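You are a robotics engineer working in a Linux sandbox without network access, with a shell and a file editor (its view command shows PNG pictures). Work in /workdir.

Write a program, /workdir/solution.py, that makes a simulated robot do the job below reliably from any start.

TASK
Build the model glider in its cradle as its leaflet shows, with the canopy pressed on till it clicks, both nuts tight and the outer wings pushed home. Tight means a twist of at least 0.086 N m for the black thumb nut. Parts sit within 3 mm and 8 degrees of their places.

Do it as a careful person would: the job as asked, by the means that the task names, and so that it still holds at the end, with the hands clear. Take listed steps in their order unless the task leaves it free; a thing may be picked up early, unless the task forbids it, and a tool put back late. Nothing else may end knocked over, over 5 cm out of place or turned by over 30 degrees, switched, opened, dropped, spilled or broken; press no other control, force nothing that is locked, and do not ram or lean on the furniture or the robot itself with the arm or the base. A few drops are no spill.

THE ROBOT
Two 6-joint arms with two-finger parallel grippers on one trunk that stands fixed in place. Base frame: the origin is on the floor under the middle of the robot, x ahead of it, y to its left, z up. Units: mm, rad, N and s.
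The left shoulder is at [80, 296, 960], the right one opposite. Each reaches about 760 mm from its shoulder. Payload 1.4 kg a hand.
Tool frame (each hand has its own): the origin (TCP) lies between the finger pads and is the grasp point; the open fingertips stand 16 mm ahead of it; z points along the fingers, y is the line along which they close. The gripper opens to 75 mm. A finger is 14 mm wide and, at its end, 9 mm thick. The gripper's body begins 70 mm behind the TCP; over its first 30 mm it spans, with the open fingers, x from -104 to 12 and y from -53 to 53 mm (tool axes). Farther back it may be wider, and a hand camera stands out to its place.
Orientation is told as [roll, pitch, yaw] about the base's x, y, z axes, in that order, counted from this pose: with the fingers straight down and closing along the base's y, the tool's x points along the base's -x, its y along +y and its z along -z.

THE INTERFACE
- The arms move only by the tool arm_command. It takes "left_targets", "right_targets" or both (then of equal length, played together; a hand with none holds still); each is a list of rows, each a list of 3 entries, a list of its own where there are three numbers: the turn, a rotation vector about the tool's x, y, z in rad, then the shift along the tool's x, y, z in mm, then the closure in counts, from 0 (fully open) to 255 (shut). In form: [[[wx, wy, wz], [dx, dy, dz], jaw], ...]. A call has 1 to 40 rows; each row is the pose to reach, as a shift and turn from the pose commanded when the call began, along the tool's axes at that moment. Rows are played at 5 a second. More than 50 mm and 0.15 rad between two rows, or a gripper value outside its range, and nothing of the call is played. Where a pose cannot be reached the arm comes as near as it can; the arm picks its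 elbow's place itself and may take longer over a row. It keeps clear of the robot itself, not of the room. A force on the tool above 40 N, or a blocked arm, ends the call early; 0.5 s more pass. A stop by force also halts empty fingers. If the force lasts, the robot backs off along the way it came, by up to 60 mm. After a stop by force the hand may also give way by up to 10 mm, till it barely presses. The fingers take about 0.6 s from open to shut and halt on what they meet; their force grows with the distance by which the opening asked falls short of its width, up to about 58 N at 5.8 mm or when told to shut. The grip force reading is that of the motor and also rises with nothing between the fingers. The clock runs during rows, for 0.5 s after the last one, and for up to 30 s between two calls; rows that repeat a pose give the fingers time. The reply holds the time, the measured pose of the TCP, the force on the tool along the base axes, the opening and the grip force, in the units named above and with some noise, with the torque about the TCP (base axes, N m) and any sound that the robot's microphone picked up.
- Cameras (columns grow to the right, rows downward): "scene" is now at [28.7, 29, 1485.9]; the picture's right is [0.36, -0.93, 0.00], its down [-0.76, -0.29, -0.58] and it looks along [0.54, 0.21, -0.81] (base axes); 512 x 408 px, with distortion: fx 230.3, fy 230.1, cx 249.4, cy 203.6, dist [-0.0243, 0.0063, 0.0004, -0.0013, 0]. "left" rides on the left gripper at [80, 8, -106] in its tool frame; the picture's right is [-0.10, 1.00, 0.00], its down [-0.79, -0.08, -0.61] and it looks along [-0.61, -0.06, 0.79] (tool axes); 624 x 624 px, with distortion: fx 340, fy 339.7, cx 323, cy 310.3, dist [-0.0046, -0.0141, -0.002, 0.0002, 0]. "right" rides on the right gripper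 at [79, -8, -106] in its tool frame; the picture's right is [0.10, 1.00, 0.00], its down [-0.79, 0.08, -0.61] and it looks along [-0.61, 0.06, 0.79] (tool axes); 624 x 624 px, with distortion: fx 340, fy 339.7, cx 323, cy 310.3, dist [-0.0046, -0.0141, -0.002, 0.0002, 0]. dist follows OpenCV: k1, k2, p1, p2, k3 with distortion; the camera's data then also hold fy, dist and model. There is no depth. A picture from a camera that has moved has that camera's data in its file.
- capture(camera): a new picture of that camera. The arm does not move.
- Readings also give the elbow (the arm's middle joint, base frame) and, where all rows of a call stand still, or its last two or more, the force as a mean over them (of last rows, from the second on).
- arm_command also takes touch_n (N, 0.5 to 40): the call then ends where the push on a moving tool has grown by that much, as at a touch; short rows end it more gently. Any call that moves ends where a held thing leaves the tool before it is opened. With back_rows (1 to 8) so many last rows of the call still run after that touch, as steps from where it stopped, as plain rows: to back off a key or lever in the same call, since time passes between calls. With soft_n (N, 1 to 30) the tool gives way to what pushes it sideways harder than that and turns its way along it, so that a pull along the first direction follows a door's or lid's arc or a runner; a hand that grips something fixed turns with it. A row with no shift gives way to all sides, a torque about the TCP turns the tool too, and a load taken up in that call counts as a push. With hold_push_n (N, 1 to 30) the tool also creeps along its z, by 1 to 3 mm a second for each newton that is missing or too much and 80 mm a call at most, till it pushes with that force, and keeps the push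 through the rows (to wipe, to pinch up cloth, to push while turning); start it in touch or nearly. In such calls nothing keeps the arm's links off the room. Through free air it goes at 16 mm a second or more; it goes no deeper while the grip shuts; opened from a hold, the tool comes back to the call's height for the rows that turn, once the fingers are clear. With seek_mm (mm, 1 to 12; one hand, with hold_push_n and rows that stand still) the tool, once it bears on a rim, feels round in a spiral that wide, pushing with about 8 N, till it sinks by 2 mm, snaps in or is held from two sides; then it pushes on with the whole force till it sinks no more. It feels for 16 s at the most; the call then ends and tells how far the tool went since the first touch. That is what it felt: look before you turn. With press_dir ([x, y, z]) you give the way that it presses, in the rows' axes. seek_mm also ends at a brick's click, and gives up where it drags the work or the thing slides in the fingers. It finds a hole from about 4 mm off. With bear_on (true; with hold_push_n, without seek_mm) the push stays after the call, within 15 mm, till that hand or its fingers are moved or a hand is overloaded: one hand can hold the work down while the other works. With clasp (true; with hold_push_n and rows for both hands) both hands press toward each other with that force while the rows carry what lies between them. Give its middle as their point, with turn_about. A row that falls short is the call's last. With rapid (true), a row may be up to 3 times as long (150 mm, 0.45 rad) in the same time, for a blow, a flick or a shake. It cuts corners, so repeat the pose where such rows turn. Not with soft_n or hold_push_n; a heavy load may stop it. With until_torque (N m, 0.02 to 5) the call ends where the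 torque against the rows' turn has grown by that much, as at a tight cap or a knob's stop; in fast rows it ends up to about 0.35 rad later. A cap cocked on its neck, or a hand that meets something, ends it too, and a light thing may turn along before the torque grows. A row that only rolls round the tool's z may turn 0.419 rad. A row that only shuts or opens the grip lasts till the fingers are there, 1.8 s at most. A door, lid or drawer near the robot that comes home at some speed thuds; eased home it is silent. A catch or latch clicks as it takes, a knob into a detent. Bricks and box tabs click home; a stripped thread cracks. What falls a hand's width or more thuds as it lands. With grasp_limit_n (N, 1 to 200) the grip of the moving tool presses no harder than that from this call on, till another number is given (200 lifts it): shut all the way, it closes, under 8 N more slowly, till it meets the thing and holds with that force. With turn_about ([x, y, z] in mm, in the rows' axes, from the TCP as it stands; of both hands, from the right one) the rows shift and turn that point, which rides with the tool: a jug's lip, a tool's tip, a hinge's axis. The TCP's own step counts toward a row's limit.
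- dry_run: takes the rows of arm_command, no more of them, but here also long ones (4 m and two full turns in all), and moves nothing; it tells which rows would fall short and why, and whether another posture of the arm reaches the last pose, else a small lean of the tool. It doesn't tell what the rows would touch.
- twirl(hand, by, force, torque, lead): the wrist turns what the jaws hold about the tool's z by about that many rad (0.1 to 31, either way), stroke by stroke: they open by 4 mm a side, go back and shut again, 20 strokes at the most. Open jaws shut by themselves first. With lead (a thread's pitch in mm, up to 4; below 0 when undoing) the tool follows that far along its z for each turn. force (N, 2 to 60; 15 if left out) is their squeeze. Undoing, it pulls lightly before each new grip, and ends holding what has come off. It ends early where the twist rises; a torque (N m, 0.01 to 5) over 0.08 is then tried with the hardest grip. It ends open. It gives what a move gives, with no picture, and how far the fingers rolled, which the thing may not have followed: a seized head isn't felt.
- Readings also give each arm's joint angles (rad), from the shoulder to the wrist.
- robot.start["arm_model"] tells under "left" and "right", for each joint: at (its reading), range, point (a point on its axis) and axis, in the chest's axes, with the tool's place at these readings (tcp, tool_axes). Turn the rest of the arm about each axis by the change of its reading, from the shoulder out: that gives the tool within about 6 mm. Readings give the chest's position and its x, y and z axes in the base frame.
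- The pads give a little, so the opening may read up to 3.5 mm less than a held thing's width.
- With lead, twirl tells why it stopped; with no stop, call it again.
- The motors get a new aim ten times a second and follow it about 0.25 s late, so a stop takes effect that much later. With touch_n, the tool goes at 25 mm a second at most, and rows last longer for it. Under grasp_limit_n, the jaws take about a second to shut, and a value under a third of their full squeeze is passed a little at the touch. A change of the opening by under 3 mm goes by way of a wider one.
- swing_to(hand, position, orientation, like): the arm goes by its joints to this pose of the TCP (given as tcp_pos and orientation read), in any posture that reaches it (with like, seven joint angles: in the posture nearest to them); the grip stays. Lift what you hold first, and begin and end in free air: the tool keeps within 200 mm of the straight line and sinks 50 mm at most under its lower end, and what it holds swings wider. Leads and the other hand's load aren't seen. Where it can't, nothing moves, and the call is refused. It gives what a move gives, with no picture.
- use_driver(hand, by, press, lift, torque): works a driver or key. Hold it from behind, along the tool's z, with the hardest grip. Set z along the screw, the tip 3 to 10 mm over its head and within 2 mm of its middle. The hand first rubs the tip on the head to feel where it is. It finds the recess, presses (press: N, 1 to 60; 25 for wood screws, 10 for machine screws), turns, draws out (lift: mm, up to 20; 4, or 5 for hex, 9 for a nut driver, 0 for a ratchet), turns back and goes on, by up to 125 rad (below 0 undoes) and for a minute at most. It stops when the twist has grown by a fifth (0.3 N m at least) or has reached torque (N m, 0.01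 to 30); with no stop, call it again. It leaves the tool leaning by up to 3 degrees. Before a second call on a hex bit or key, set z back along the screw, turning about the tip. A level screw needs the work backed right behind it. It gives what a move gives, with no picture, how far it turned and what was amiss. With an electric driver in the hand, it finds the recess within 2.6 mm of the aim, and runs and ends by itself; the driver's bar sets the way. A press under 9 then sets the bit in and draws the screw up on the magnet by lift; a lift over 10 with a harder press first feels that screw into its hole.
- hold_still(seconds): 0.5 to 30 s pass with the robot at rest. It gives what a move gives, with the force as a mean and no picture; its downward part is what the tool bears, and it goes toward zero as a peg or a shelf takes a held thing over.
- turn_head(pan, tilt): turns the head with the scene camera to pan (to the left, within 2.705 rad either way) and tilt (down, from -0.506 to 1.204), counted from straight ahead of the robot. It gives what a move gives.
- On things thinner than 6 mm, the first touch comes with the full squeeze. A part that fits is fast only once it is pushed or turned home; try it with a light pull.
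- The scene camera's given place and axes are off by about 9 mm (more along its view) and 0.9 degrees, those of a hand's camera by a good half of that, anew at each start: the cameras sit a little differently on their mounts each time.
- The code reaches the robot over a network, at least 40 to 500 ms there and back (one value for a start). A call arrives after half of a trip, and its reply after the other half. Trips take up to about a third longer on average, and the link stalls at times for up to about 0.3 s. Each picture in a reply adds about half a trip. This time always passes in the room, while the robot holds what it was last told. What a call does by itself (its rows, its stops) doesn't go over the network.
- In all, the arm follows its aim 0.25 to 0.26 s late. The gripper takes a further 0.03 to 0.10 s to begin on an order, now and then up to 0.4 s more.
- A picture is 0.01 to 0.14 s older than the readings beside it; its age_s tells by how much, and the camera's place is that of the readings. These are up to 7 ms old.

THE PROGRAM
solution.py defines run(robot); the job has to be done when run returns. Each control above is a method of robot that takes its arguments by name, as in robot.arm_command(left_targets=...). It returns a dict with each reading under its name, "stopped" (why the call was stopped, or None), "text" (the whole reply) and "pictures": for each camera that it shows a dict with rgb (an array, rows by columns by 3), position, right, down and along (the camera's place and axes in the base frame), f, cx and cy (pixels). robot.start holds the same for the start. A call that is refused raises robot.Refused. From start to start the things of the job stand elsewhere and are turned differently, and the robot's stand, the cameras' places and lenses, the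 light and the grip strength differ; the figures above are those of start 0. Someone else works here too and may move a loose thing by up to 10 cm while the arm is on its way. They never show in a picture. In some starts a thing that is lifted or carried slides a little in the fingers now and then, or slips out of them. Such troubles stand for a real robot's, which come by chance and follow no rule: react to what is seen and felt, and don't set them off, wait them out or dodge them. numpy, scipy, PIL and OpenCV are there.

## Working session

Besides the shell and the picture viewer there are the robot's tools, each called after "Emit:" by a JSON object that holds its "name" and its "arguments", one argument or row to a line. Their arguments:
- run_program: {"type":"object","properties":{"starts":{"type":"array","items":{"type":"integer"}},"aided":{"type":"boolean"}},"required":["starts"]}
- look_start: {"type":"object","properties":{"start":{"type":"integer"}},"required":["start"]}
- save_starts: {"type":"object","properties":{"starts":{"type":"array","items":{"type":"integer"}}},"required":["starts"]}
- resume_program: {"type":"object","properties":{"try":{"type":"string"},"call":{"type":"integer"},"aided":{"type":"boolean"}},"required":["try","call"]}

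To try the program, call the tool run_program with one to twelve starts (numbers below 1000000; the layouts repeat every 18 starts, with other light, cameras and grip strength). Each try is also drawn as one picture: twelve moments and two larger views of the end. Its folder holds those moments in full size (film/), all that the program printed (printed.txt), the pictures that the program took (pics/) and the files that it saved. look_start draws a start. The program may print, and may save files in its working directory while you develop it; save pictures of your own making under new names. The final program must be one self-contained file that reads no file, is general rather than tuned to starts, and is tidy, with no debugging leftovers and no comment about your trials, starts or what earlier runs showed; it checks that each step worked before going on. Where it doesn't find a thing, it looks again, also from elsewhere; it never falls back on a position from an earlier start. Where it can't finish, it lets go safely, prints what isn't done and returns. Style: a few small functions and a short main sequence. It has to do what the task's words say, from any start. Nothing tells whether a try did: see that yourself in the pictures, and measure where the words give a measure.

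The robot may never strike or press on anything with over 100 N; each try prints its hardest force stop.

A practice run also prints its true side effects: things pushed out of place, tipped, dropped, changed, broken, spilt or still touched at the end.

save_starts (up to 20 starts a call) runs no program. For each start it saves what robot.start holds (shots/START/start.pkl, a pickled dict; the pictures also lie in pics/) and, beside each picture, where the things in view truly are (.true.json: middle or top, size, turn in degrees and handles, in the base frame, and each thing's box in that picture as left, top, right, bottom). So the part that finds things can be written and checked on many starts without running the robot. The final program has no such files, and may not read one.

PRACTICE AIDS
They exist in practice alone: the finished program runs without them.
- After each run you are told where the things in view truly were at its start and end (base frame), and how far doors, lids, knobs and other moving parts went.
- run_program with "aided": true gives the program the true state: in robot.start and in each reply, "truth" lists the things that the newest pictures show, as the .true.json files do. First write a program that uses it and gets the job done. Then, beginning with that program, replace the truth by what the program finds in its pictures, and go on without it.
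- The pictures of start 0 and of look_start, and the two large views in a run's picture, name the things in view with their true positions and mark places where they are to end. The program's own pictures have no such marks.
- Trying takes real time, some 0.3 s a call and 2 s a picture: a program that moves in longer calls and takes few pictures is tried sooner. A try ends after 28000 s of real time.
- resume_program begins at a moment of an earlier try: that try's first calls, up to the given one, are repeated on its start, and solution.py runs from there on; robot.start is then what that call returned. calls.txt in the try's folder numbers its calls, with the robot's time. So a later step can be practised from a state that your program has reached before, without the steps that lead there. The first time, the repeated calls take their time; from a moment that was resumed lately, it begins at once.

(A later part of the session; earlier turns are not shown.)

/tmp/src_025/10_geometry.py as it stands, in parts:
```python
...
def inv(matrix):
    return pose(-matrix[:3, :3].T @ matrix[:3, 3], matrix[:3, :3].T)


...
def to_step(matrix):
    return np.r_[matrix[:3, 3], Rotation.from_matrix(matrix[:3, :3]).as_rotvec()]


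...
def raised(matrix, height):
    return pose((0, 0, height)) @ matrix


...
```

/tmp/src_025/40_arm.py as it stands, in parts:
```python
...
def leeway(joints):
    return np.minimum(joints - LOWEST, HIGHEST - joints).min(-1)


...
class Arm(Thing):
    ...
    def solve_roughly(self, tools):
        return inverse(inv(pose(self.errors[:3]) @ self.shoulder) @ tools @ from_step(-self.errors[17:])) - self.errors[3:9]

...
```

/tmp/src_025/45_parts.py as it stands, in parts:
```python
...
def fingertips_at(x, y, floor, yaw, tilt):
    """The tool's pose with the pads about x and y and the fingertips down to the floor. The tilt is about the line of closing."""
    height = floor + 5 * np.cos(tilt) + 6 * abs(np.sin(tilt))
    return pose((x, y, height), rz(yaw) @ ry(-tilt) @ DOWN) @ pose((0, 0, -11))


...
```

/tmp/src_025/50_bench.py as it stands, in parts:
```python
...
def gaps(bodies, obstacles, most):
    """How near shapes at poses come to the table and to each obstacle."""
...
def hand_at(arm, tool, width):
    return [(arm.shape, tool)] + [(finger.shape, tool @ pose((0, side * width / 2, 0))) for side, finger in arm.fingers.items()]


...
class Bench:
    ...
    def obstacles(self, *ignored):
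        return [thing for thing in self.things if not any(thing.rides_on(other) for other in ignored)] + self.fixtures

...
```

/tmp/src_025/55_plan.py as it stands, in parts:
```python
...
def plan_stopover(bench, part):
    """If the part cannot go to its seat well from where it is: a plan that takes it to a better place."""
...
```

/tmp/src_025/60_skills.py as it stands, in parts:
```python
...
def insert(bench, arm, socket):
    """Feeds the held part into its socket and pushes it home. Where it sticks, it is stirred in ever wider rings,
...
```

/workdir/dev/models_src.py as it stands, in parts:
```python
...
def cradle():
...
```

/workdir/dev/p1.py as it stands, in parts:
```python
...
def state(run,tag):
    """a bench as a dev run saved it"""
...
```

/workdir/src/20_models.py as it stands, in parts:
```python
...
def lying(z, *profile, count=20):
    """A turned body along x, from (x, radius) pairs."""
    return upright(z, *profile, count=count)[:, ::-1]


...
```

```bash
cd /workdir; cat src/20_models.py; cat src/30_vision.py
```

```text
# ---------------------------------------------------------------- models of the parts

UP, SPARE_SLOT = (0, 0, 1), (0, 80, 0)
COLOURS = {  # typical colour, tolerance of its tint, darkest and lightest value
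    'mat': ((75, 115, 92), 0.03, 40, 190), 'white': ((240, 238, 232), 0.035, 130, 400), 'black': ((42, 44, 43), 0.05, 0, 75),
    'grey': ((107, 111, 111), 0.025, 60, 200), 'slate': ((54, 60, 54), 0.05, 30, 95), 'steel': ((160, 155, 155), 0.05, 70, 400), 'hole': ((120, 110, 100), 1.0, 0, 400),
    'blue': ((38, 64, 135), 0.08, 50, 230), 'red': ((226, 55, 48), 0.07, 110, 400), 'green': ((58, 185, 92), 0.05, 110, 300),
    'orange': ((237, 122, 38), 0.045, 150, 400), 'yellow': ((160, 135, 22), 0.06, 60, 400), 'brass': ((165, 128, 38), 0.045, 65, 400),
    'olive': ((74, 71, 29), 0.085, 30, 400), 'copper': ((130, 62, 20), 0.08, 35, 300), 'wood': ((152, 106, 61), 0.04, 60, 250), 'ply': ((205, 173, 116), 0.03, 120, 400)}


def mirrored(points):
    points = np.array(points, float)
    return np.vstack([points, points[::-1] * (1, -1, 1)])


def box(x0, x1, y0, y1, z0, z1):
    return np.array(list(product((x0, x1), (y0, y1), (z0, z1))), float)


def slab(outline, z0, z1):
    return mirrored([(x, y, z) for z in (z0, z1) for x, y in outline])


def oblong(x0, x1, half, z):
    return mirrored([(x0, half, z), (x1, half, z)])


def ring(x, z, radius, count=16):
    angles = np.arange(count) * 2 * np.pi / count
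    return np.c_[x + radius * np.cos(angles), radius * np.sin(angles), np.full(count, z)]


def upright(x, *profile, count=24):
    """A turned body on a vertical axis, from (height, radius) pairs."""
    return np.vstack([ring(x, z, radius, count) for z, radius in profile])


def lying(z, *profile, count=20):
    """A turned body along x, from (x, radius) pairs."""
    return upright(z, *profile, count=count)[:, ::-1]


def cradle_shape():
    def cheek(x0, x1, y0, y1, z0, z1):
        return np.array([(x, y, z) for x in (x0, x1) for y, z in ((y0, z0), (y1, z0), (y1, z1), (y0 + ~4.46, z1), (y0, z1 - ~2.26))])
    plate, half, end, top, post, post_half, inner, outer = ~8.46, ~23.54, ~55.14, ~29.76, ~45.54, ~14.40, ~18.51, ~40.99
    cheeks = [cheek(x0, x1, inner, half, top, ~46.66) for x0, x1 in ((-end, -outer), (outer, end))]
    cheeks.append(cheek(~188.05, ~200.11, ~9.44, post_half, post, ~55.70))
    solids = [('ply', slab([(~-71.01, 36), (~223.84, 36)], 0, plate)), ('wood', box(-end, end, -half, half, plate, top)),
              ('wood', box(~182.18, ~205.90, -post_half, post_half, plate, post))]
    return Shape(solids + [('wood', c * (1, side, 1)) for c in cheeks for side in (1, -1)], [('hole', oblong(~-26.76, ~34.45, ~3.69, top), UP)])


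def fuselage_shape():
    deck, half, seat, seat_half, tail, tail_half = ~29.76, ~17.82, ~45.71, ~13.71, ~31.57, ~9.15
    sections = [(~-116.56, ~2.92, ~23.14, 15), (~-110.58, ~8.03, ~26.55, 8), (~-98.81, ~12.78, ~29.18, 3), (~-80.57, ~16.35, deck, 0),
                (~-59.17, half, deck, 0), (~50.91, half, deck, 0), (~80.08, ~13.51, deck, 8), (~107.30, ~6.74, deck, 18)]
    hull = mirrored([(x, w, top - drop) for x, w, top, _ in sections for drop in (0, 1)])
    belly = mirrored([point for x, w, top, low in sections for point in
                      ((x, w - 0.3, top - 1), (x, w - 0.3, 0.6 * low + 0.4 * top), (x, 0.7 * w, 0.9 * low + 0.1 * top), (x, 0.4 * w, low))])
    solids = [('white', hull), ('', belly), ('black', lying(~23.75, (105, 5), (159, 5))), ('black', box(~-30.60, ~29.19, -3, 3, ~-8.09, 0)),
              ('white', slab([(~-3.89, seat_half), (~50.53, seat_half), (~76.06, ~9.75), (~89.26, ~6.03)], deck, seat)),
              ('white', box(~158.80, ~232.09, -tail_half, tail_half, ~17.77, tail))]
    for x, foot, top, radius in ((~19.32, seat, ~63.20, 2.4), (~43.26, seat, ~52.14, 2), (~175.06, tail, ~45.12, 2.4), (~195.02, tail, ~37.89, 2)):
        solids.append(('steel', upright(x, (foot, radius), (top, radius), count=12)))
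    holes = [ring(~-68.60, deck, ~7.44, 24), oblong(~-55.16, ~-14.16, ~9.50, deck), oblong(~65.27, ~83.06, ~2.87, seat), oblong(~207.02, ~226.86, ~2.90, tail)]
    x0, x1, z0, z1 = ~-55.58, ~44.25, ~17.96, ~22.00
    stripe = np.array([(x0, half, z0), (x1, half, z0), (x1, half, z1), (x0, half, z1)])
    return Shape(solids, [('hole', hole, UP) for hole in holes] + [('hole', stripe * (1, side, 1), (0, side, 0)) for side in (1, -1)])


def aerofoil(y, front=-28, rear=28, thickness=1.0):
    profile = [(-28, 0), (-28, ~4.52), (~-25.23, ~7.15), (~-17.18, ~9.60), (-8, 10), (~6.29, ~8.37), (28, ~2.96), (28, 0)]
    return np.array([(front + (x + 28) / 56 * (rear - front), y, z * thickness) for x, z in profile])


def centre_shape():
    end, front, rear, under, over, slope = ~44.37, ~-13.12, ~-3.19, ~3.21, ~6.16, ~0.12
    sections = ((end, 0, 0), (~65.29, 0, 0), (~70.24, ~2.47, ~0.96))
    tongue = np.array([(x, y, z + slope * (y - end)) for y, dx, dz in sections for x in (front + dx, rear - dx) for z in (under + dz, over - dz)])
    return Shape([('white', mirrored(aerofoil(end))), ('black', tongue), ('black', tongue * (1, -1, 1))],
                 [('hole', ring(~-10.13, ~9.85, ~2.84), UP), ('hole', ring(~13.83, ~6.05, ~2.34), UP)])


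def wing_shape(colour, side):
    joint = aerofoil(~40.23)
    outer = [joint, aerofoil(~110.49, ~-25.94, ~24.84, ~0.87), aerofoil(~155.09, ~-20.12, ~20.91, ~0.66), aerofoil(170, ~-9.25, ~16.84, ~0.41)]
    x0, x1, z0, z1 = ~-13.67, ~-2.60, ~3.43, ~6.82
    socket = np.array([(x0, 0, z0), (x1, 0, z0), (x1, 0, z1), (x0, 0, z1)])
    return Shape([('white', np.vstack([aerofoil(0), joint]) * (1, side, 1)), (colour, np.vstack(outer) * (1, side, 1))],
                 [('hole', socket, (0, -side, 0))])


def tailplane_shape():
    top, tip = ~5.74, ~66.18
    return Shape([('orange', slab([(~-21.29, ~12.00), (~-10.30, ~58.09), (~-1.22, tip), (21, tip)], 0, top))],
                 [('hole', ring(~-7.19, top, ~2.93), UP), ('hole', ring(~12.84, top, ~2.41), UP)])


def pod_shape():
    axis, radius, rear, hub, prop, half, tab = ~48.75, ~9.15, ~12.06, ~19.08, ~22.10, ~4.46, ~8.59
    stations = ((3, 0.5, ~2.41), (~15.41, ~1.09, ~4.09), (~30.24, 0.8, ~2.17))
    blade = np.array([(prop + s * dx, y, s * dz) for y, dx, dz in stations for s in (1, -1)] + [(prop + 1, 13, 0), (prop - 1, 13, 0)])
    return Shape([('grey', lying(axis, (~-22.15, ~2.20), (~-17.07, ~7.13), (~-9.11, radius), (rear, radius))),
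                  ('copper', lying(axis, (rear, 7.5), (hub, 7.5))), ('black', lying(axis, (hub, ~3.75), (~24.70, ~3.58), (~29.49, 0.5), count=10)),
                  ('black', blade + (0, 0, axis)), ('black', blade * (1, -1, -1) + (0, 0, axis)),
                  ('slate', box(~-10.57, ~10.49, -half, half, 12, axis - 7)), ('slate', box(-tab, tab, -2.5, 2.5, 0, 12))])


def fin_shape():
    top = ~55.86
    outline = ((~-12.14, 0), (~4.82, ~51.88), (~9.84, top), (~25.66, top), (~29.83, ~51.95), (~25.81, 0))
    return Shape([('blue', mirrored([(x, 3, z) for x, z in outline])), ('', box(-9.5, 9.5, -2.5, 2.5, -11, 0))])


def canopy_shape():
    sections = ((-46, ~5.68, ~1.77), (~-37.92, ~12.07, ~10.95), (~-23.34, ~16.35, ~17.62), (~0.08, ~17.39, ~21.23), (~24.62, ~17.27, ~20.98), (46, ~16.47, ~19.01))
    arch = np.abs([(np.cos(a), np.sin(a)) for a in np.linspace(0, np.pi / 2, 7)]) ** ~0.63
    return Shape([('blue', mirrored([(x, half * c, height * s) for x, half, height in sections for c, s in arch]))])


def battery_shape():
    label = ~16.88
    return Shape([('yellow', box(-20, 20, -9, 9, 0, 24))], [('yellow', oblong(-label, label, ~6.39, 24), UP)])


def weight_shape():
    """The weight, whose bright side mirrors the mat."""
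    return Shape([('olive', upright(0, (0, 5.5), (1.5, 7), (22, 7))), ('brass', upright(0, (22, 7), (22.5, 7), (24, 5.5)))])


def nut_shape():
    return Shape([('black', upright(0, (0, 7.9), (1, 8.9), (10, 8.9), (11, 7.9)))])


def rack_shape(front, rear, half, rail):
    """A holder's plate and its two rails, under a part that lies on them."""
    return Shape([('', box(front, rear, -half, half, -18, -12))]
                 + [('', box(front + 5, rear - 5, y - 4, y + 4, -12, 0)) for y in (rail, -rail)])


def trestle_shape():
    """The fuselage's holder, under the fuselage."""
    cheeks = [box(x, x + 20, y, y + 8, 0, 16) for x, y in product((-60, 36), (-26, 18))]
    return Shape([('', block) for block in (box(-61, 189, -26, 26, -16, 0), box(165, 189, -15, 15, 0, 16), *cheeks)])


def stand_shape():
    """The fin's holder with its spare slot, under the fin."""
    return Shape([('wood', box(-25, 25, -20, 100, -20, 0))], [('hole', oblong(-10.3, 10.3, 3.3, 0) + SPARE_SLOT, UP)])


def finger_shape(side):
    """A finger in the tool's frame, with the jaws shut."""
    sections = ((16, -6.6, 5.7, 0.3, 2.7), (2.2, -18.6, 5.8, 0.35, 5.0), (-12.8, -31.9, 5.9, 1.15, 7.7), (-54.4, -68.7, 6.2, 3.5, 25.0))
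    corners = np.array([(x, side * y, z) for z, far, near, inner, outer in sections for x in (far, near) for y in (inner, outer)])
    return Shape([('', corners[k:k + 8]) for k in (0, 4, 8)] + [('', box(-97, 6.2, -25 * side, 26 * side, -64, -55))],
                 [('hole', corners[[2, 6, 14, 15, 11, 3]], (1, 0, 0)), ('hole', corners[[0, 4, 12, 14, 6, 2]], (0, -side, 0))])


def hand_shape():
    """The gripper's body, the wrist and the camera on its stalk, in the tool's frame."""
    camera = apply(pose((80, 0, -106), ry(-0.66)), box(-15, 15, -24, 24, -28, 0))
    return Shape([('black', box(-104, 12, -53, 53, -100, -62)), ('', upright(-44, (-200, 70), (-125, 70), (-100, 35), count=8)),
                  ('black', camera), ('', box(0, 85, -20, 20, -140, -112))])
# ---------------------------------------------------------------- vision

class Picture:
    """A picture with its camera's pose, its colours balanced on the green mat."""

    def __init__(self, shot, camera):
        self.camera, self.maps = camera, {}
        self.matrix = np.array([[shot['f'], 0, shot['cx']], [0, shot['fy'], shot['cy']], [0, 0, 1]])
        self.dist = np.array(shot['dist'], float)
        self.rgb = shot['rgb'].astype('f4')
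        hue, saturation, value = cv2.split(cv2.cvtColor(self.rgb, cv2.COLOR_RGB2HSV))
        mat = (abs(hue - 145) < 30) & (abs(saturation - 0.37) < 0.17) & (value > 40)
        gain = COLOURS['mat'][0] / np.median(self.rgb[mat], axis=0) if mat.mean() > 0.02 else np.ones(3)
        self.tint, self.light = tint_and_light(cv2.GaussianBlur(self.rgb, (0, 0), 0.6) * gain.astype('f4'))
        self.free = np.pad(np.ones(np.array(mat.shape) - 12, 'u1'), 6)

    @property
    def eye(self):
        return self.camera[:3, 3]

    def cover(self, things):
        """Leaves out the part of the picture that these things take up."""
        for thing in things:
            for _, corners in thing.shape.solids[:1 if thing.name in ('left', 'right') else None]:
                outline = cv2.convexHull(self.project(apply(thing.pose, corners)).clip(-3000, 3000).round().astype('i4'))
                cv2.fillConvexPoly(self.free, outline, 0)
                cv2.polylines(self.free, [outline], True, 0, 6)

    def project(self, points):
        local = (points - self.eye) @ self.camera[:3, :3]
        x, y = (local[..., k] / np.maximum(local[..., 2], 1e-3) for k in (0, 1))
        k1, k2, p1, p2, _ = self.dist
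        r2 = np.minimum(x * x + y * y, 2.5)
        radial = 1 + k1 * r2 + k2 * r2 * r2
        u, v = x * radial + 2 * p1 * x * y + p2 * (r2 + 2 * x * x), y * radial + p1 * (r2 + 2 * y * y) + 2 * p2 * x * y
        return np.stack([u, v], -1) * np.diag(self.matrix)[:2] + self.matrix[:2, 2]

    def is_free(self, pixels):
        at = np.clip(pixels.round(), 0, np.array(self.free.shape[::-1]) - 1).astype(int)
        return self.free[at[..., 1], at[..., 0]] > 0

    def shows(self, points, blockers=(), grow=0.4):
        shown = self.is_free(self.project(points))
        for thing in blockers:
            into = inv(thing.pose)
            shown[shown] = ~thing.shape.hides(apply(into, points[shown]), apply(into, self.eye), grow)
        return shown

    def likeness(self, colour):
        """For each pixel, from 0 to 1, how well it suits the colour."""
        if colour not in self.maps:
            rgb, tolerance, darkest, lightest = COLOURS[colour]
            off_tint = norm(self.tint - tint_and_light(np.array(rgb, 'f4'))[0], axis=-1) / tolerance
            off_light = (self.light - np.clip(self.light, np.log(darkest + 10), np.log(lightest + 10))) / 0.15
            self.maps[colour] = np.exp(-0.5 * (off_tint ** 2 + off_light ** 2)).astype('f4')
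        return self.maps[colour]

    def suits(self, colours, pixels):
        """The likeness at rows of pixels, each row for its own colour."""
        result = np.zeros(pixels.shape[:2], 'f4')
        for colour in set(colours):
            result[colours == colour] = pick(self.likeness(colour), pixels[colours == colour])
        return result


def camera_pose(shot):
    return pose(shot['position'], Rotation.from_matrix(np.c_[shot['right'], shot['down'], shot['along']]).as_matrix())


def tint_and_light(rgb):
    return (rgb + 12) / (rgb + 12).sum(-1, keepdims=True), np.log(rgb.max(-1) + 10)


def pick(image, pixels, kind=cv2.INTER_LINEAR):
    return cv2.remap(image, pixels.astype('f4'), None, kind, borderMode=cv2.BORDER_REPLICATE)


def trace(picture, thing, scene):
    """The thing's edge samples that the picture should show: points, pixels, outward normals in the picture,
    their shift per mm of the point's shift, lengths in pixels, colours, and which lie on the silhouette."""
    shape, where = thing.shape, thing.pose
    index, rim = shape.outline(apply(inv(where), picture.eye))
    points = apply(where, shape.points[index])
    shown = picture.shows(points, [other for other in scene if other is not thing])
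    index, rim, points = index[shown], rim[shown], points[shown]
    pixels = picture.project(points)
    slope = np.stack([(picture.project(points + 0.01 * axis) - pixels) / 0.01 for axis in np.eye(3)], 2)
    along, outward = (np.einsum('nij,nj->ni', slope, v[index] @ where[:3, :3].T) for v in (shape.along, shape.outward))
    normal = unit(along[:, ::-1] * (1, -1))
    normal *= np.where((normal * outward).sum(1) < 0, -1, 1)[:, None]
    length = norm(along, axis=1) * shape.length[index]
    return points, pixels, normal, np.einsum('ni,nij->nj', normal, slope), length, shape.colour[index], rim, index


def edge_profile(picture, pixels, normal, colours, reach):
    """Along each normal, in half pixels out to the reach: the picture's gradient, and from 0 to 1 how much it looks like that edge."""
    offsets = np.arange(-reach - 0.5, reach + 0.6, 0.5)
    line = pixels[:, None] + offsets[:, None] * normal[:, None]
    across = (normal[:, ::-1] * (1, -1))[:, None]
    rgb = sum(pick(picture.rgb, line + k * across, cv2.INTER_CUBIC) for k in (-1, 0, 1)) / 3
    gradient = norm(rgb[:, 2:] - rgb[:, :-2], axis=2)
    inside = picture.suits(colours, line[:, 1:-1] - 1.8 * normal[:, None])
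    peak = gradient >= maximum_filter1d(gradient, 5, axis=1)
    strength = np.maximum(gradient - 3, 0)
    return gradient, peak * strength / (strength + 8) * (0.3 + 0.7 * inside)


def gather(pictures, things, scene, pivot, reach):
    """For all shown edge samples: their outward shift in pixels per step of the pivot, their weights and their profiles."""
    rows = []
    for picture, thing in product(pictures, things):
        points, pixels, normal, slope, length, colours, rim, _ = trace(picture, thing, scene)
        if len(points):
            shift = np.c_[slope @ pivot[:3, :3], np.cross(points - pivot[:3, 3], slope) @ pivot[:3, :3], rim]
            rows.append((shift, np.minimum(length, 4), *edge_profile(picture, pixels, normal, colours, reach)))
    return [np.concatenate(column) for column in zip(*rows)]


def coarse_step(shift, weight, likely, sigma, reach):
    """The step that lays the most edge samples on likely edges, by an annealed random search."""
    random = np.random.default_rng(0)
    rows = random.choice(len(weight), 250, p=weight / weight.sum())
    shift, likely = shift[rows, :6], likely[rows]
    steps = random.normal(size=(3000, 6)) * sigma * random.uniform(0.3, 1.3, (3000, 1))
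    for blur in np.geomspace(max(reach / 8, 1.2), 0.8, 5):
        near = np.exp(-0.5 * (np.arange(-6, 6.1, 0.5) / blur) ** 2)
        padded = np.pad(likely, ((0, 0), (13, 13)))
        table = (sliding_window_view(padded, len(near), axis=1) * near).max(2)
        at = np.clip(np.rint(2 * (steps @ shift.T + reach) + 1).astype(int), 0, table.shape[1] - 1)
        score = 60 * table[np.arange(len(rows)), at].mean(1) - 0.5 * ((steps / sigma) ** 2).sum(1)
        best = steps[np.argsort(-score)[:60]]
        scatter = np.linalg.inv(6 * shift.T @ shift / len(rows) / blur ** 2 + np.diag(4 / sigma ** 2))
        steps = np.vstack([best, np.repeat(best, 16, 0) + random.normal(size=(960, 6)) @ np.linalg.cholesky(scatter).T])
    return best[0]


def nearest_edges(gradient, likely, reach):
    """For each profile, the offset of its likeliest edge near the middle, and how likely that is."""
    offsets = np.arange(-reach, reach + 0.1, 0.5)
    at = 1 + (likely * np.exp(-0.5 * (offsets / (0.55 * reach)) ** 2))[:, 1:-1].argmax(1)
    before, here, after = (gradient[np.arange(len(at)), at + k] for k in (-1, 0, 1))
    fraction = np.clip(0.25 * (before - after) / np.minimum(before + after - 2 * here, -1e-6), -0.25, 0.25)
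    return offsets[at] + fraction, likely[np.arange(len(at)), at]


def fit(pictures, thing, sigma, scene, pivot=None):
    """Moves the thing, with all that rides on it, until its edges lie on those in the pictures. Sigma tells how far off
    it may be, along and about the pivot's axes. Returns the share of its outline that the pictures bear out."""
    things = [other for other in scene if other.rides_on(thing)]
    pivot = pose(thing.middle, thing.pose[:3, :3]) if pivot is None else pivot
    grip, step = inv(pivot) @ thing.pose, np.zeros(7)
    prior = np.diag(np.r_[sigma, 0.25] ** -2.0)
    for stage, reach in enumerate((2, 0, 4, 3, 2.5, 2.5)):
        reach = reach or np.clip(np.ceil(2.5 * np.percentile(norm(shift[:, :6] * sigma, axis=1), 80)), 5, 40)
        rows = gather(pictures, things, scene, pivot @ from_step(step), reach)
        if not rows or rows[1].sum() < 25:
            return 0.0
        shift, weight, gradient, likely = rows
        if stage == 1:
            step[:6] = coarse_step(shift, weight, likely, sigma, reach)
        elif stage > 1:
            offset, sure = nearest_edges(gradient, likely, reach)
            offset, change = offset - shift[:, 6] * step[6], np.zeros(7)
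            for _ in range(4):
                miss = offset - shift @ change
                trust = weight * sure / (1 + (miss / (reach / 4)) ** 2) ** 2 / (1 + weight.sum() / 1200)
                change = np.linalg.solve(shift.T * trust @ shift + prior, shift.T @ (trust * offset) - prior @ step)
            step += change
        thing.put(pivot @ from_step(step) @ grip, thing.parent)
    return float(np.average(np.minimum(sure / 0.5, 1) * np.exp(-0.5 * (miss / 0.9) ** 2), weights=weight))


def colour_scores(picture, shape, poses):
    """For each pose, how well the faces' colours show within the outline and not just outside of it."""
    skin = np.flatnonzero((shape.skin_colour != '') & (shape.distance(shape.skin) > -0.2))[:110]
    edge = np.random.default_rng(0).choice(np.flatnonzero((shape.normal1 != shape.normal2).any(1) & (shape.colour != '')), 260)
    turns, shifts = poses[:, :3, :3], poses[:, None, :3, 3]
    view = unit(np.einsum('nji,nj->ni', turns, picture.eye - poses[:, :3, 3]) - shape.middle)
    margin = 2 + 2 * norm(picture.eye - poses[0, :3, 3]) / picture.matrix[0, 0]
    facing = np.maximum(shape.skin_normal[skin] @ view.T, 0)
    on_rim = (shape.normal1[edge] @ view.T) * (shape.normal2[edge] @ view.T) < 0
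    inside, outside = (picture.project(points @ turns.transpose(0, 2, 1) + shifts).transpose(1, 0, 2)
                       for points in (shape.skin[skin], shape.points[edge] + margin * unit(shape.outward[edge])))
    within = np.where(picture.is_free(inside), picture.suits(shape.skin_colour[skin], inside), 0.3)
    beyond = np.where(picture.is_free(outside), picture.suits(shape.colour[edge], outside), 0.3)
    return (within * facing).sum(0) / (facing.sum(0) + 1e-6) * (1 - (beyond * on_rim).sum(0) / (on_rim.sum(0) + 1e-6))


def level_poses(places, rest):
    """The resting pose, turned about the vertical and shifted, for rows of (x, y, heading)."""
    poses = np.tile(np.eye(4), (len(places), 1, 1))
    poses[:, :3, :3], poses[:, :2, 3] = Rotation.from_euler('z', places[:, 2:]).as_matrix(), places[:, :2]
    return poses @ rest


def guesses(picture, shape, rest, blockers, count=3):
    """The likeliest few poses of a shape that rests so somewhere on the table, judged by colours."""
    random, middle = np.random.default_rng(0), apply(rest, shape.middle)
    rest, pitch = pose(-middle * (1, 1, 0)) @ rest, np.clip(shape.radius / 5, 3, 12)
    upward = (shape.skin_normal @ rest[2, :3] > 0.5) & (shape.distance(shape.skin) > -0.2)
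    colour = max(COLOURS, key=list(shape.skin_colour[upward]).count)
    height = apply(rest, shape.skin[upward & (shape.skin_colour == colour)])[:, 2].mean()
    grid = np.array(list(product(np.arange(*WORKSPACE[0], pitch), np.arange(*WORKSPACE[1], pitch), [height])))
    grid = grid[picture.shows(grid)]
    size = int(np.clip(shape.radius * picture.matrix[0, 0] / (picture.eye[2] - TABLE) / 2, 1, 15))
    near_mat = cv2.dilate(picture.likeness('mat'), np.ones((4 * size + 9,) * 2))
    promise = cv2.blur(picture.likeness(colour), (size, size)) * near_mat
    promise = promise[tuple(picture.project(grid).round().astype(int).T[::-1])] * picture.shows(grid, blockers, 3.0)
    seeds = grid[np.argsort(-promise)[:min(500, (promise > 0.15).sum())], :2]
    if not len(seeds):
        return []
    places = np.c_[seeds[random.integers(len(seeds), size=3000)], random.uniform(-np.pi, np.pi, 3000)]
    scale = np.array([pitch, pitch, 0.25])
    for shrink in (1, 0.6, 0.35, 0.2, 0):
        scores = colour_scores(picture, shape, level_poses(places, rest))
        order = np.argsort(-scores)
        cells = np.floor(places[order] / (scale * (3, 3, 2) * max(shrink, 0.6)))
        best = order[np.sort(np.unique(cells, axis=0, return_index=True)[1])][:60]
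        places = np.repeat(places[best], 12, 0)
        places[np.arange(len(places)) % 12 > 0] += random.normal(size=(11 * len(best), 3)) * scale * shrink
    found = []
    for where, score in zip(level_poses(places[::12], rest), scores[best]):
        if score > 0.2 and all(norm(apply(where, shape.corners) - apply(other, shape.corners), axis=1).max() > shape.radius for other in found):
            found.append(where)
    return found[:count]
```

```bash
cd /workdir; cat dev/ed.py dev/p1.py; cat dev/x0.py | head -70
```

```text
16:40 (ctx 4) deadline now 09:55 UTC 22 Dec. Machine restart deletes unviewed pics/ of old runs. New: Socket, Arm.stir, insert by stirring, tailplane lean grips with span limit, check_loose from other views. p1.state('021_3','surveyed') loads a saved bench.
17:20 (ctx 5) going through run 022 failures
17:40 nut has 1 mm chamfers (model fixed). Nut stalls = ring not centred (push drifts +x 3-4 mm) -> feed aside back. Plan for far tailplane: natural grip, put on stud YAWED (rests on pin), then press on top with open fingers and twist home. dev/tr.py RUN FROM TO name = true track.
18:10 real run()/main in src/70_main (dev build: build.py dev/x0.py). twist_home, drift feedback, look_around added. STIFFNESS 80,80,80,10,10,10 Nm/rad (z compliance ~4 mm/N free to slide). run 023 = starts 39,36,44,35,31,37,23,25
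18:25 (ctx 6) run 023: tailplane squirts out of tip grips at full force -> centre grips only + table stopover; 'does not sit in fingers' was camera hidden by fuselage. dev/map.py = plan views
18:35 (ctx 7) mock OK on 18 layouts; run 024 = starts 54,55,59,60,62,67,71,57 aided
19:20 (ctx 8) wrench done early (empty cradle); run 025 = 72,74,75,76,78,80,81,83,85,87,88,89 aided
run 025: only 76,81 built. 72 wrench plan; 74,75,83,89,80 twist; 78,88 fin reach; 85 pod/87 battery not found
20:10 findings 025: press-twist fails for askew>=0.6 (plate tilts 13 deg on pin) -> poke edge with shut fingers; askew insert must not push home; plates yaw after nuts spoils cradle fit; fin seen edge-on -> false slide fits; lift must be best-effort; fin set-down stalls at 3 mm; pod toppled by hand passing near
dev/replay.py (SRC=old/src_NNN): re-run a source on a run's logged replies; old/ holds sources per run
def sub(f,a,b,n=1):
    f='/workdir/'+f;t=open(f).read(); assert a in t,(f,a); open(f,'w').write(t.replace(a,b,n))
def fn(f,name,new):
    """replace a top-level function, or a method if the new text is indented"""
    import re
    f='/workdir/'+f;t=open(f).read();ind='    ' if new.startswith('    ') else ''
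    m=re.search(r'^%sdef %s\(.*?(?=\n+%s\S|\n+\S|\Z)'%(ind,name,ind),t,re.S|re.M);assert m,name
    open(f,'w').write(t[:m.start()]+new.rstrip('\n')+t[m.end():]+('' if t[m.end():] else '\n'))
import sys,time,pickle; sys.path.insert(0,'/workdir/dev')
import lib,truth,numpy as np,types
L=lib.load(99);CR=pickle.load(open('/workdir/dev/cr.pkl','rb'))
MAP={'fuselage':'fuselage','battery':'battery','weight':'weight','canopy':'canopy','tailplane':'tailplane','wing centre':'centre','wing nut':'nut','tail nut':'nut2','fin':'fin','pod':'pod','green wing':'green','red wing':'red'}
def bench(s):
    B=L.Bench(types.SimpleNamespace(start=pickle.load(open(f'/workdir/shots/{s}/start.pkl','rb'))));T=truth.layout(s)
    c=CR[s][:2,3];B.cradle.place=B.cradle.anchor=L.pose([round((c[0]-6)/50)*50+4,round((c[1]+65)/50)*50-65,740]);B.fixtures=L.fixtures(B.cradle)
    for k,v in MAP.items():
        p=B.parts[k];p.place=T[v].copy();p.place[2,3]=p.rest[2,3]
        if p.holder: p.holder.place=p.place
    B.stand_place=B.parts['fin'].holder.pose
    return B
def desc(P,part):
    if not P: return 'NONE'
    T=P.goal@P.grip.tool;G=P.grip.tool;lean=np.arcsin(abs(G[2,1]))
    return '%s%.1f t%.0f'%(P.arm.name[0],P.cost,np.degrees(np.arcsin(-G[2,0]/np.cos(lean))))+(' @%.0f l%.0f'%(L.apply(G,[0,0,11])[1],np.degrees(lean))+' y%.0f'%np.degrees(L.heading(P.goal)) if part.name in('tailplane','wing centre') else '')
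if __name__=='__main__':
  for s in eval(sys.argv[1]):
    B=bench(s);o=[];t0=time.time()
    for k,p in B.parts.items():
        P=L.plan_stopover(B,p)
        if P: o.append('*%s>(%d,%d,%d) %s'%(k[:6],*P.goal[:2,3],np.degrees(L.heading(P.goal)),desc(P,p)));p.place=P.goal
    t1=time.time()
    for k,p in B.parts.items():
        P=L.best_plan(B.arms,p,p.pose,p.goal@p.seatings,p.entry,B.obstacles(p))
        if not P or P.cost>3.2 or k in('tailplane','wing centre'): o.append(k[:6]+':'+desc(P,p))
        if k=='tailplane' and P and P.goal[2,3]>p.goal[2,3]+1:
            p.put(P.goal,p.body);a,t=L.plan_twist(B,p);o[-1]+=' tw%s t%.0f y%.0f'%(a.name[0],np.degrees(np.arcsin(-t[2,0])),np.degrees(L.heading(t[:3,:3]@L.DOWN)))
        p.put(p.goal,p.body)
    print(s,'%.0f+%.0fs'%(t1-t0,time.time()-t1),' | '.join(o),flush=True)
def state(run,tag):
    """a bench as a dev run saved it"""
    st=pickle.load(open('/workdir/runs/%s/state_%s.pkl'%(run.replace('_','_start'),tag),'rb'));B=bench(0)
    every={t.name:t for t in [B.cradle,*B.arms,*B.parts.values(),*[p.holder for p in B.parts.values() if p.holder]]}
    for a in B.arms: vars(a).update(st['arms'][a.name])
    for p in B.parts.values(): p.forget()
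    for n,(place,parent) in st['things'].items(): every[n].place=every[n].anchor=place;every[n].parent=every.get(parent)
    B.fixtures=L.fixtures(B.cradle);return B
experiment = None
```

```bash
cd /workdir; cat dev/mock.py; cat dev/sum.sh; cat dev/tr.py; ls dev
```

```text
"""mock.py "layouts": runs the main sequence on a contact-free, picture-free mock robot"""
import sys,time,pickle,types,traceback; sys.path.insert(0,'/workdir/dev')
import p1,numpy as np
from scipy.spatial.transform import Rotation as R
L=p1.L;L.fmt=lambda v,n=1:'['+' '.join('%.*f'%(n,x) for x in v)+']'
OUT=[]
def say(*a,loud=False):
    if a[0] in('TROUBLE','SKIP','STOPOVER','WRENCH','TWISTPLAN') : OUT.append(' '.join(map(str,a[:5 if a[0]=='STOPOVER' else 9])))
    if a[0]=='PLAN' and float(a[3])>6: OUT.append(' '.join(map(str,a[1:])))
    if a[0]=='stroke': OUT.append('st %s%s'%a[1:3])
L.say=say;L.fit=lambda *a,**k:1.0;L.STATE=1
def look(s):
    s.picture=copy.copy(PIC);s.picture.camera=s.pose@s.mount;return s.picture
import copy;PIC=L.Picture(pickle.load(open("/workdir/shots/0/start.pkl","rb"))["pictures"]["left"],np.eye(4));PIC.cover=lambda t:None;PIC.free[400:]=0;L.Arm.look=look

L.insert=lambda b,arm,s:(arm.stir(s.tool(arm,s.depth),np.eye(3)[:2]*5),arm.line_to(s.tool(arm,0)),True)[2];L.FRICTION*=0
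_take=L.grasp
def take(b,p,a,g): b.robot.w=g.width-1;_take(b,p,a,g);b.robot.w=16.5
L.grasp=take
class Fake:
    def __init__(s,B): s.B=B;s.cmd={a.name:a.shoulder@L.forward(a.joints) for a in B.arms};s.w=16.5;s.rows=s.calls=s.turn=0
    def arm_command(s,rapid=False,until_torque=None,**k):
        (key,rows),=k.items();h=key.split('_')[0];arm=s.B.arms[h=='right'];T0=prev=s.cmd[h];s.calls+=1;s.rows+=len(rows);stop=None
        for w,d,j in rows:
            T=T0@L.from_step(np.r_[d,w]);st=L.to_step(L.inv(prev)@T);f=3 if rapid else 1
            assert np.linalg.norm(st[:3])<50*f and np.linalg.norm(st[3:])<.15*f,'row too long'
            if L.leeway(L.inverse(L.inv(arm.shoulder)@T))<0: OUT.append('LIMIT')
            prev=T
            if until_torque:
                s.turn+=1
                if s.turn%60>56: stop='torque grew';break
        s.cmd[h]=T
        return {'text':'','stopped':stop,h+'_tcp_pos':T[:3,3],h+'_orientation':R.from_matrix(T[:3,:3]@L.DOWN).as_euler('xyz'),h+'_width':s.w if j==255 else 75*(1-j/255),h+'_wrist_force':[0]*3,h+'_ft_torque':[0]*3}
L.Arm.clicked=property(lambda s:True,lambda s,v:None);L.Arm.renew_aim=lambda s:None;Fake.Refused=KeyError;L.print=lambda *a:OUT.append(' '.join(a))
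_stir=L.Arm.stir
_B=L.Bench
for s in eval(sys.argv[1]):
    L.Bench=_B;B=p1.bench(s);B.robot=F=Fake(B);OUT.clear();t0=time.time();L.Bench=lambda r:B
    for a in B.arms: a.robot=F
    B.find_cradle=lambda:0;B.calibrate=lambda a:0;B.survey=lambda w:len(w)>1 or (_ for _ in ()).throw(L.Trouble('survey'))
    try: L.run(F)
    except Exception: OUT.append(traceback.format_exc()[-600:])
    print(s,'%.0fs %d calls'%(time.time()-t0,F.calls),' | '.join(OUT),flush=True)
#!/bin/bash
# summary of a run's notes
for d in "$@"; do echo "=== $d"; grep -E '!!|heard' runs/${d/_/_start}/notes.txt | grep -v STATE | sed 's/ !!//; s/   >> arm_command None |//' | python3 -c "
import sys,re
out=[];pk=None
for l in sys.stdin:
    l=l.strip()[:130]
    m=re.match(r'(\d+) PECK .*left (\S+)',l)
    if m:
        if pk is None: out.append(m[1]+' pecks'); pk=1
        out[-1]+=' '+m[2]; continue
    pk=None
    m=re.match(r'(\d+) SEATED\? .*? (\d\.\d\d) \[(.*)\]',l)
    if m:
        v=list(map(float,m[3].split())); l='%s seat q%s '%(m[1],m[2])+('[%s]'%m[3] if max(map(abs,v))>1.0 else '')
    out.append(l)
print(' | '.join(out))
"; done
"""tr.py RUN_START FROM TO name [step]: true centre/yaw/tilt of all things with that name, call by call (only changes)"""
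import sys,pickle
D=pickle.load(open('/workdir/runs/'+sys.argv[1].replace('_','_start')+'/log.pkl','rb'));a,b=map(int,sys.argv[2:4]);last=None;out=[]
for e in D['log']:
    if a<=e['n']<=b:
        c=[t for t in e['rep'].get('truth') or [] if sys.argv[4] in t['name'] and ('holder' in sys.argv[4] or 'holder' not in t['name'])]
        s=' '.join('(%d,%d,%d y%d t%d)'%(*t['centre'],t['yaw'],t['tilt']) for t in c)
        if s and s!=last: out.append('%d%s'%(e['n'],s));last=s
print(' '.join(out))
ba.py
ba_008_start14.pkl
base0.py
base1.py
build.py
cal14.pkl
cal14.py
cams14.pkl
cams14_0.pkl
cams14_1.pkl
cr.pkl
data.py
det.py
ed.py
errfit.py
ev.py
evshow.py
fits.py
geo.py
grip.pkl
harness.py
jt.py
kin.py
kin0.py
lib.py
logs.py
map.py
mock.py
models_before3.py
models_fit.py
models_fit2.py
models_src.py
mont.py
off.py
ov.py
p1.py
pk.py
plot.py
pods.py
poses14.pkl
poses14_1.pkl
refine.py
refine2.py
replay.py
sfm.py
shapes.py
sum.sh
survey.py
sv.pkl
tr.py
truth.py
x0.py
x1.py
x2.py
x3.py
x4.py
x5.py
x6.py
x_survey.py
yaw.py
```

```bash
cd /workdir; export OMP_NUM_THREADS=1; grep -h -o -E 'PLAN tailplane.*|WRENCH .*' runs/025_start*/notes.txt | cut -c1-100; cat > /tmp/b.py <<'E'
import sys; sys.path.insert(0,'/workdir/dev')
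import p1,numpy as np
L=p1.L
B=p1.state('025_72','surveyed');pl=B.parts['tailplane'];print(L.to_step(pl.pose).round(2),L.to_step(B.parts['wing centre'].pose).round(2),L.to_step(B.cradle.pose).round(1))
P=L.plan_stopover(B,pl);print(P.cost,L.to_step(L.inv(pl.pose)@P.goal).round(2))
step=L.to_step(L.inv(pl.lying)@P.goal);obs=B.obstacles(pl)
for arm in B.arms:
  for yaw in L.ALONG:
    for sk in (0.45,0.58,0.7,0.82,1.0,1.2):
      o=[]
      for tilt in range(0,66,5):
        t=pl.lying@L.fingertips_at(0,0,1.5,yaw+np.sign(step[5])*sk,np.radians(tilt))
        lw=min(L.leeway(arm.solve_roughly(L.raised(t,h))) for h in (0,15,50))
        if lw>-0.05:
          g=L.gaps(L.hand_at(arm,t,75),obs,10);k=g.argmin()
          o.append('t%d l%.2f g%.1f%s'%(tilt,lw,g.min(),(['table']+[x.name for x in obs])[k][:6] if g.min()<3 else ''))
      if o: print(arm.name,round(yaw,1),sk,' | '.join(o))
E
python3 /tmp/b.py
```

```text
PLAN tailplane right 4.4 [-0 -7 13 31 -31 86] askew -0.85 !!
PLAN tailplane right 4.9 [-0 -15 16 35 -35 84] askew -0.60 !!
PLAN tailplane right 5.1 [-0 -15 16 35 -35 84] askew -0.60 !!
PLAN tailplane right 4.9 [-0 -15 16 35 -35 84] askew -0.60 !!
WRENCH right -3.4 [-3 -4 19 12 -23 56] [-9.27 3.75 0.00 0.00 0.00 -0.38] !!
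PLAN tailplane right 4.9 [-0 -8 12 39 -39 83] askew -1.10 !!
PLAN tailplane right 4.3 [-0 -8 12 39 -39 83] askew -0.35 !!
WRENCH right -3.4 [-3 -5 18 15 -27 55] [0.00 0.00 0.00 -0.00 -0.00 -0.61] !!
WRENCH right -3.7 [-3 -5 18 15 -27 55] [2.30 -2.12 1.21 0.00 0.00 -0.08] !!
PLAN tailplane right 4.9 [-0 -9 15 43 -43 82] askew -0.60 !!
WRENCH right -3.5 [-3 -5 18 15 -27 55] [-9.27 3.75 0.00 0.00 0.00 -0.38] !!
PLAN tailplane right 4.9 [-0 -9 15 43 -43 82] askew -0.60 !!
PLAN tailplane right 4.1 [-0 -8 13 35 -35 84] askew -0.35 !!
PLAN tailplane right 4.2 [-0 -7 13 31 -31 86] askew -0.85 !!
PLAN tailplane right 2.9 [-0 -7 17 31 -31 86]  !!
PLAN tailplane right 5.1 [-0 -6 14 27 -27 86] askew -1.10 !!
[ 6.4124e+02  1.2950e+01  7.5756e+02 -0.0000e+00 -0.0000e+00 -3.0000e-02] [ 5.5515e+02  1.5840e+01  7.5733e+02 -0.0000e+00  0.0000e+00 -3.0000e-02] [488.7 159.9 740.    0.    0.    0. ]
0 [ 5.74  8.19  0.   -0.   -0.    0.96]
left 4.7 0.45 t45 l0.17 g5.5 | t50 l0.44 g5.2 | t55 l0.61 g4.0 | t60 l0.74 g-9.1cradle | t65 l0.79 g-16.8table
left 4.7 0.58 t40 l-0.04 g2.8tailpl | t45 l0.38 g-6.0cradle | t50 l0.59 g-8.2cradle | t55 l0.74 g-8.6cradle | t60 l0.87 g-6.5cradle | t65 l0.92 g-16.8table
left 4.7 0.7 t40 l0.20 g2.1tailpl | t45 l0.49 g-6.0cradle | t50 l0.68 g-11.3cradle | t55 l0.83 g-12.1cradle | t60 l0.95 g-11.1cradle | t65 l0.95 g-16.8table
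left 4.7 0.82 t40 l0.31 g1.9tailpl | t45 l0.57 g-5.8cradle | t50 l0.75 g-7.3cradle | t55 l0.89 g-8.4cradle | t60 l0.97 g-8.8cradle | t65 l0.97 g-16.8table
left 4.7 1.0 t40 l0.38 g2.1tailpl | t45 l0.62 g2.1tailpl | t50 l0.80 g1.6tailpl | t55 l0.94 g1.9wing c | t60 l0.99 g-2.3table | t65 l0.98 g-16.8table
left 4.7 1.2 t40 l0.39 g1.8wing c | t45 l0.63 g1.7tailpl | t50 l0.80 g1.8wing c | t55 l0.94 g2.1tailpl | t60 l0.99 g-2.3table | t65 l0.99 g-16.8table
right 4.7 1.2 t50 l0.22 g1.8wing c | t55 l0.41 g2.1tailpl | t60 l0.55 g-2.3table | t65 l0.63 g-16.8table
```

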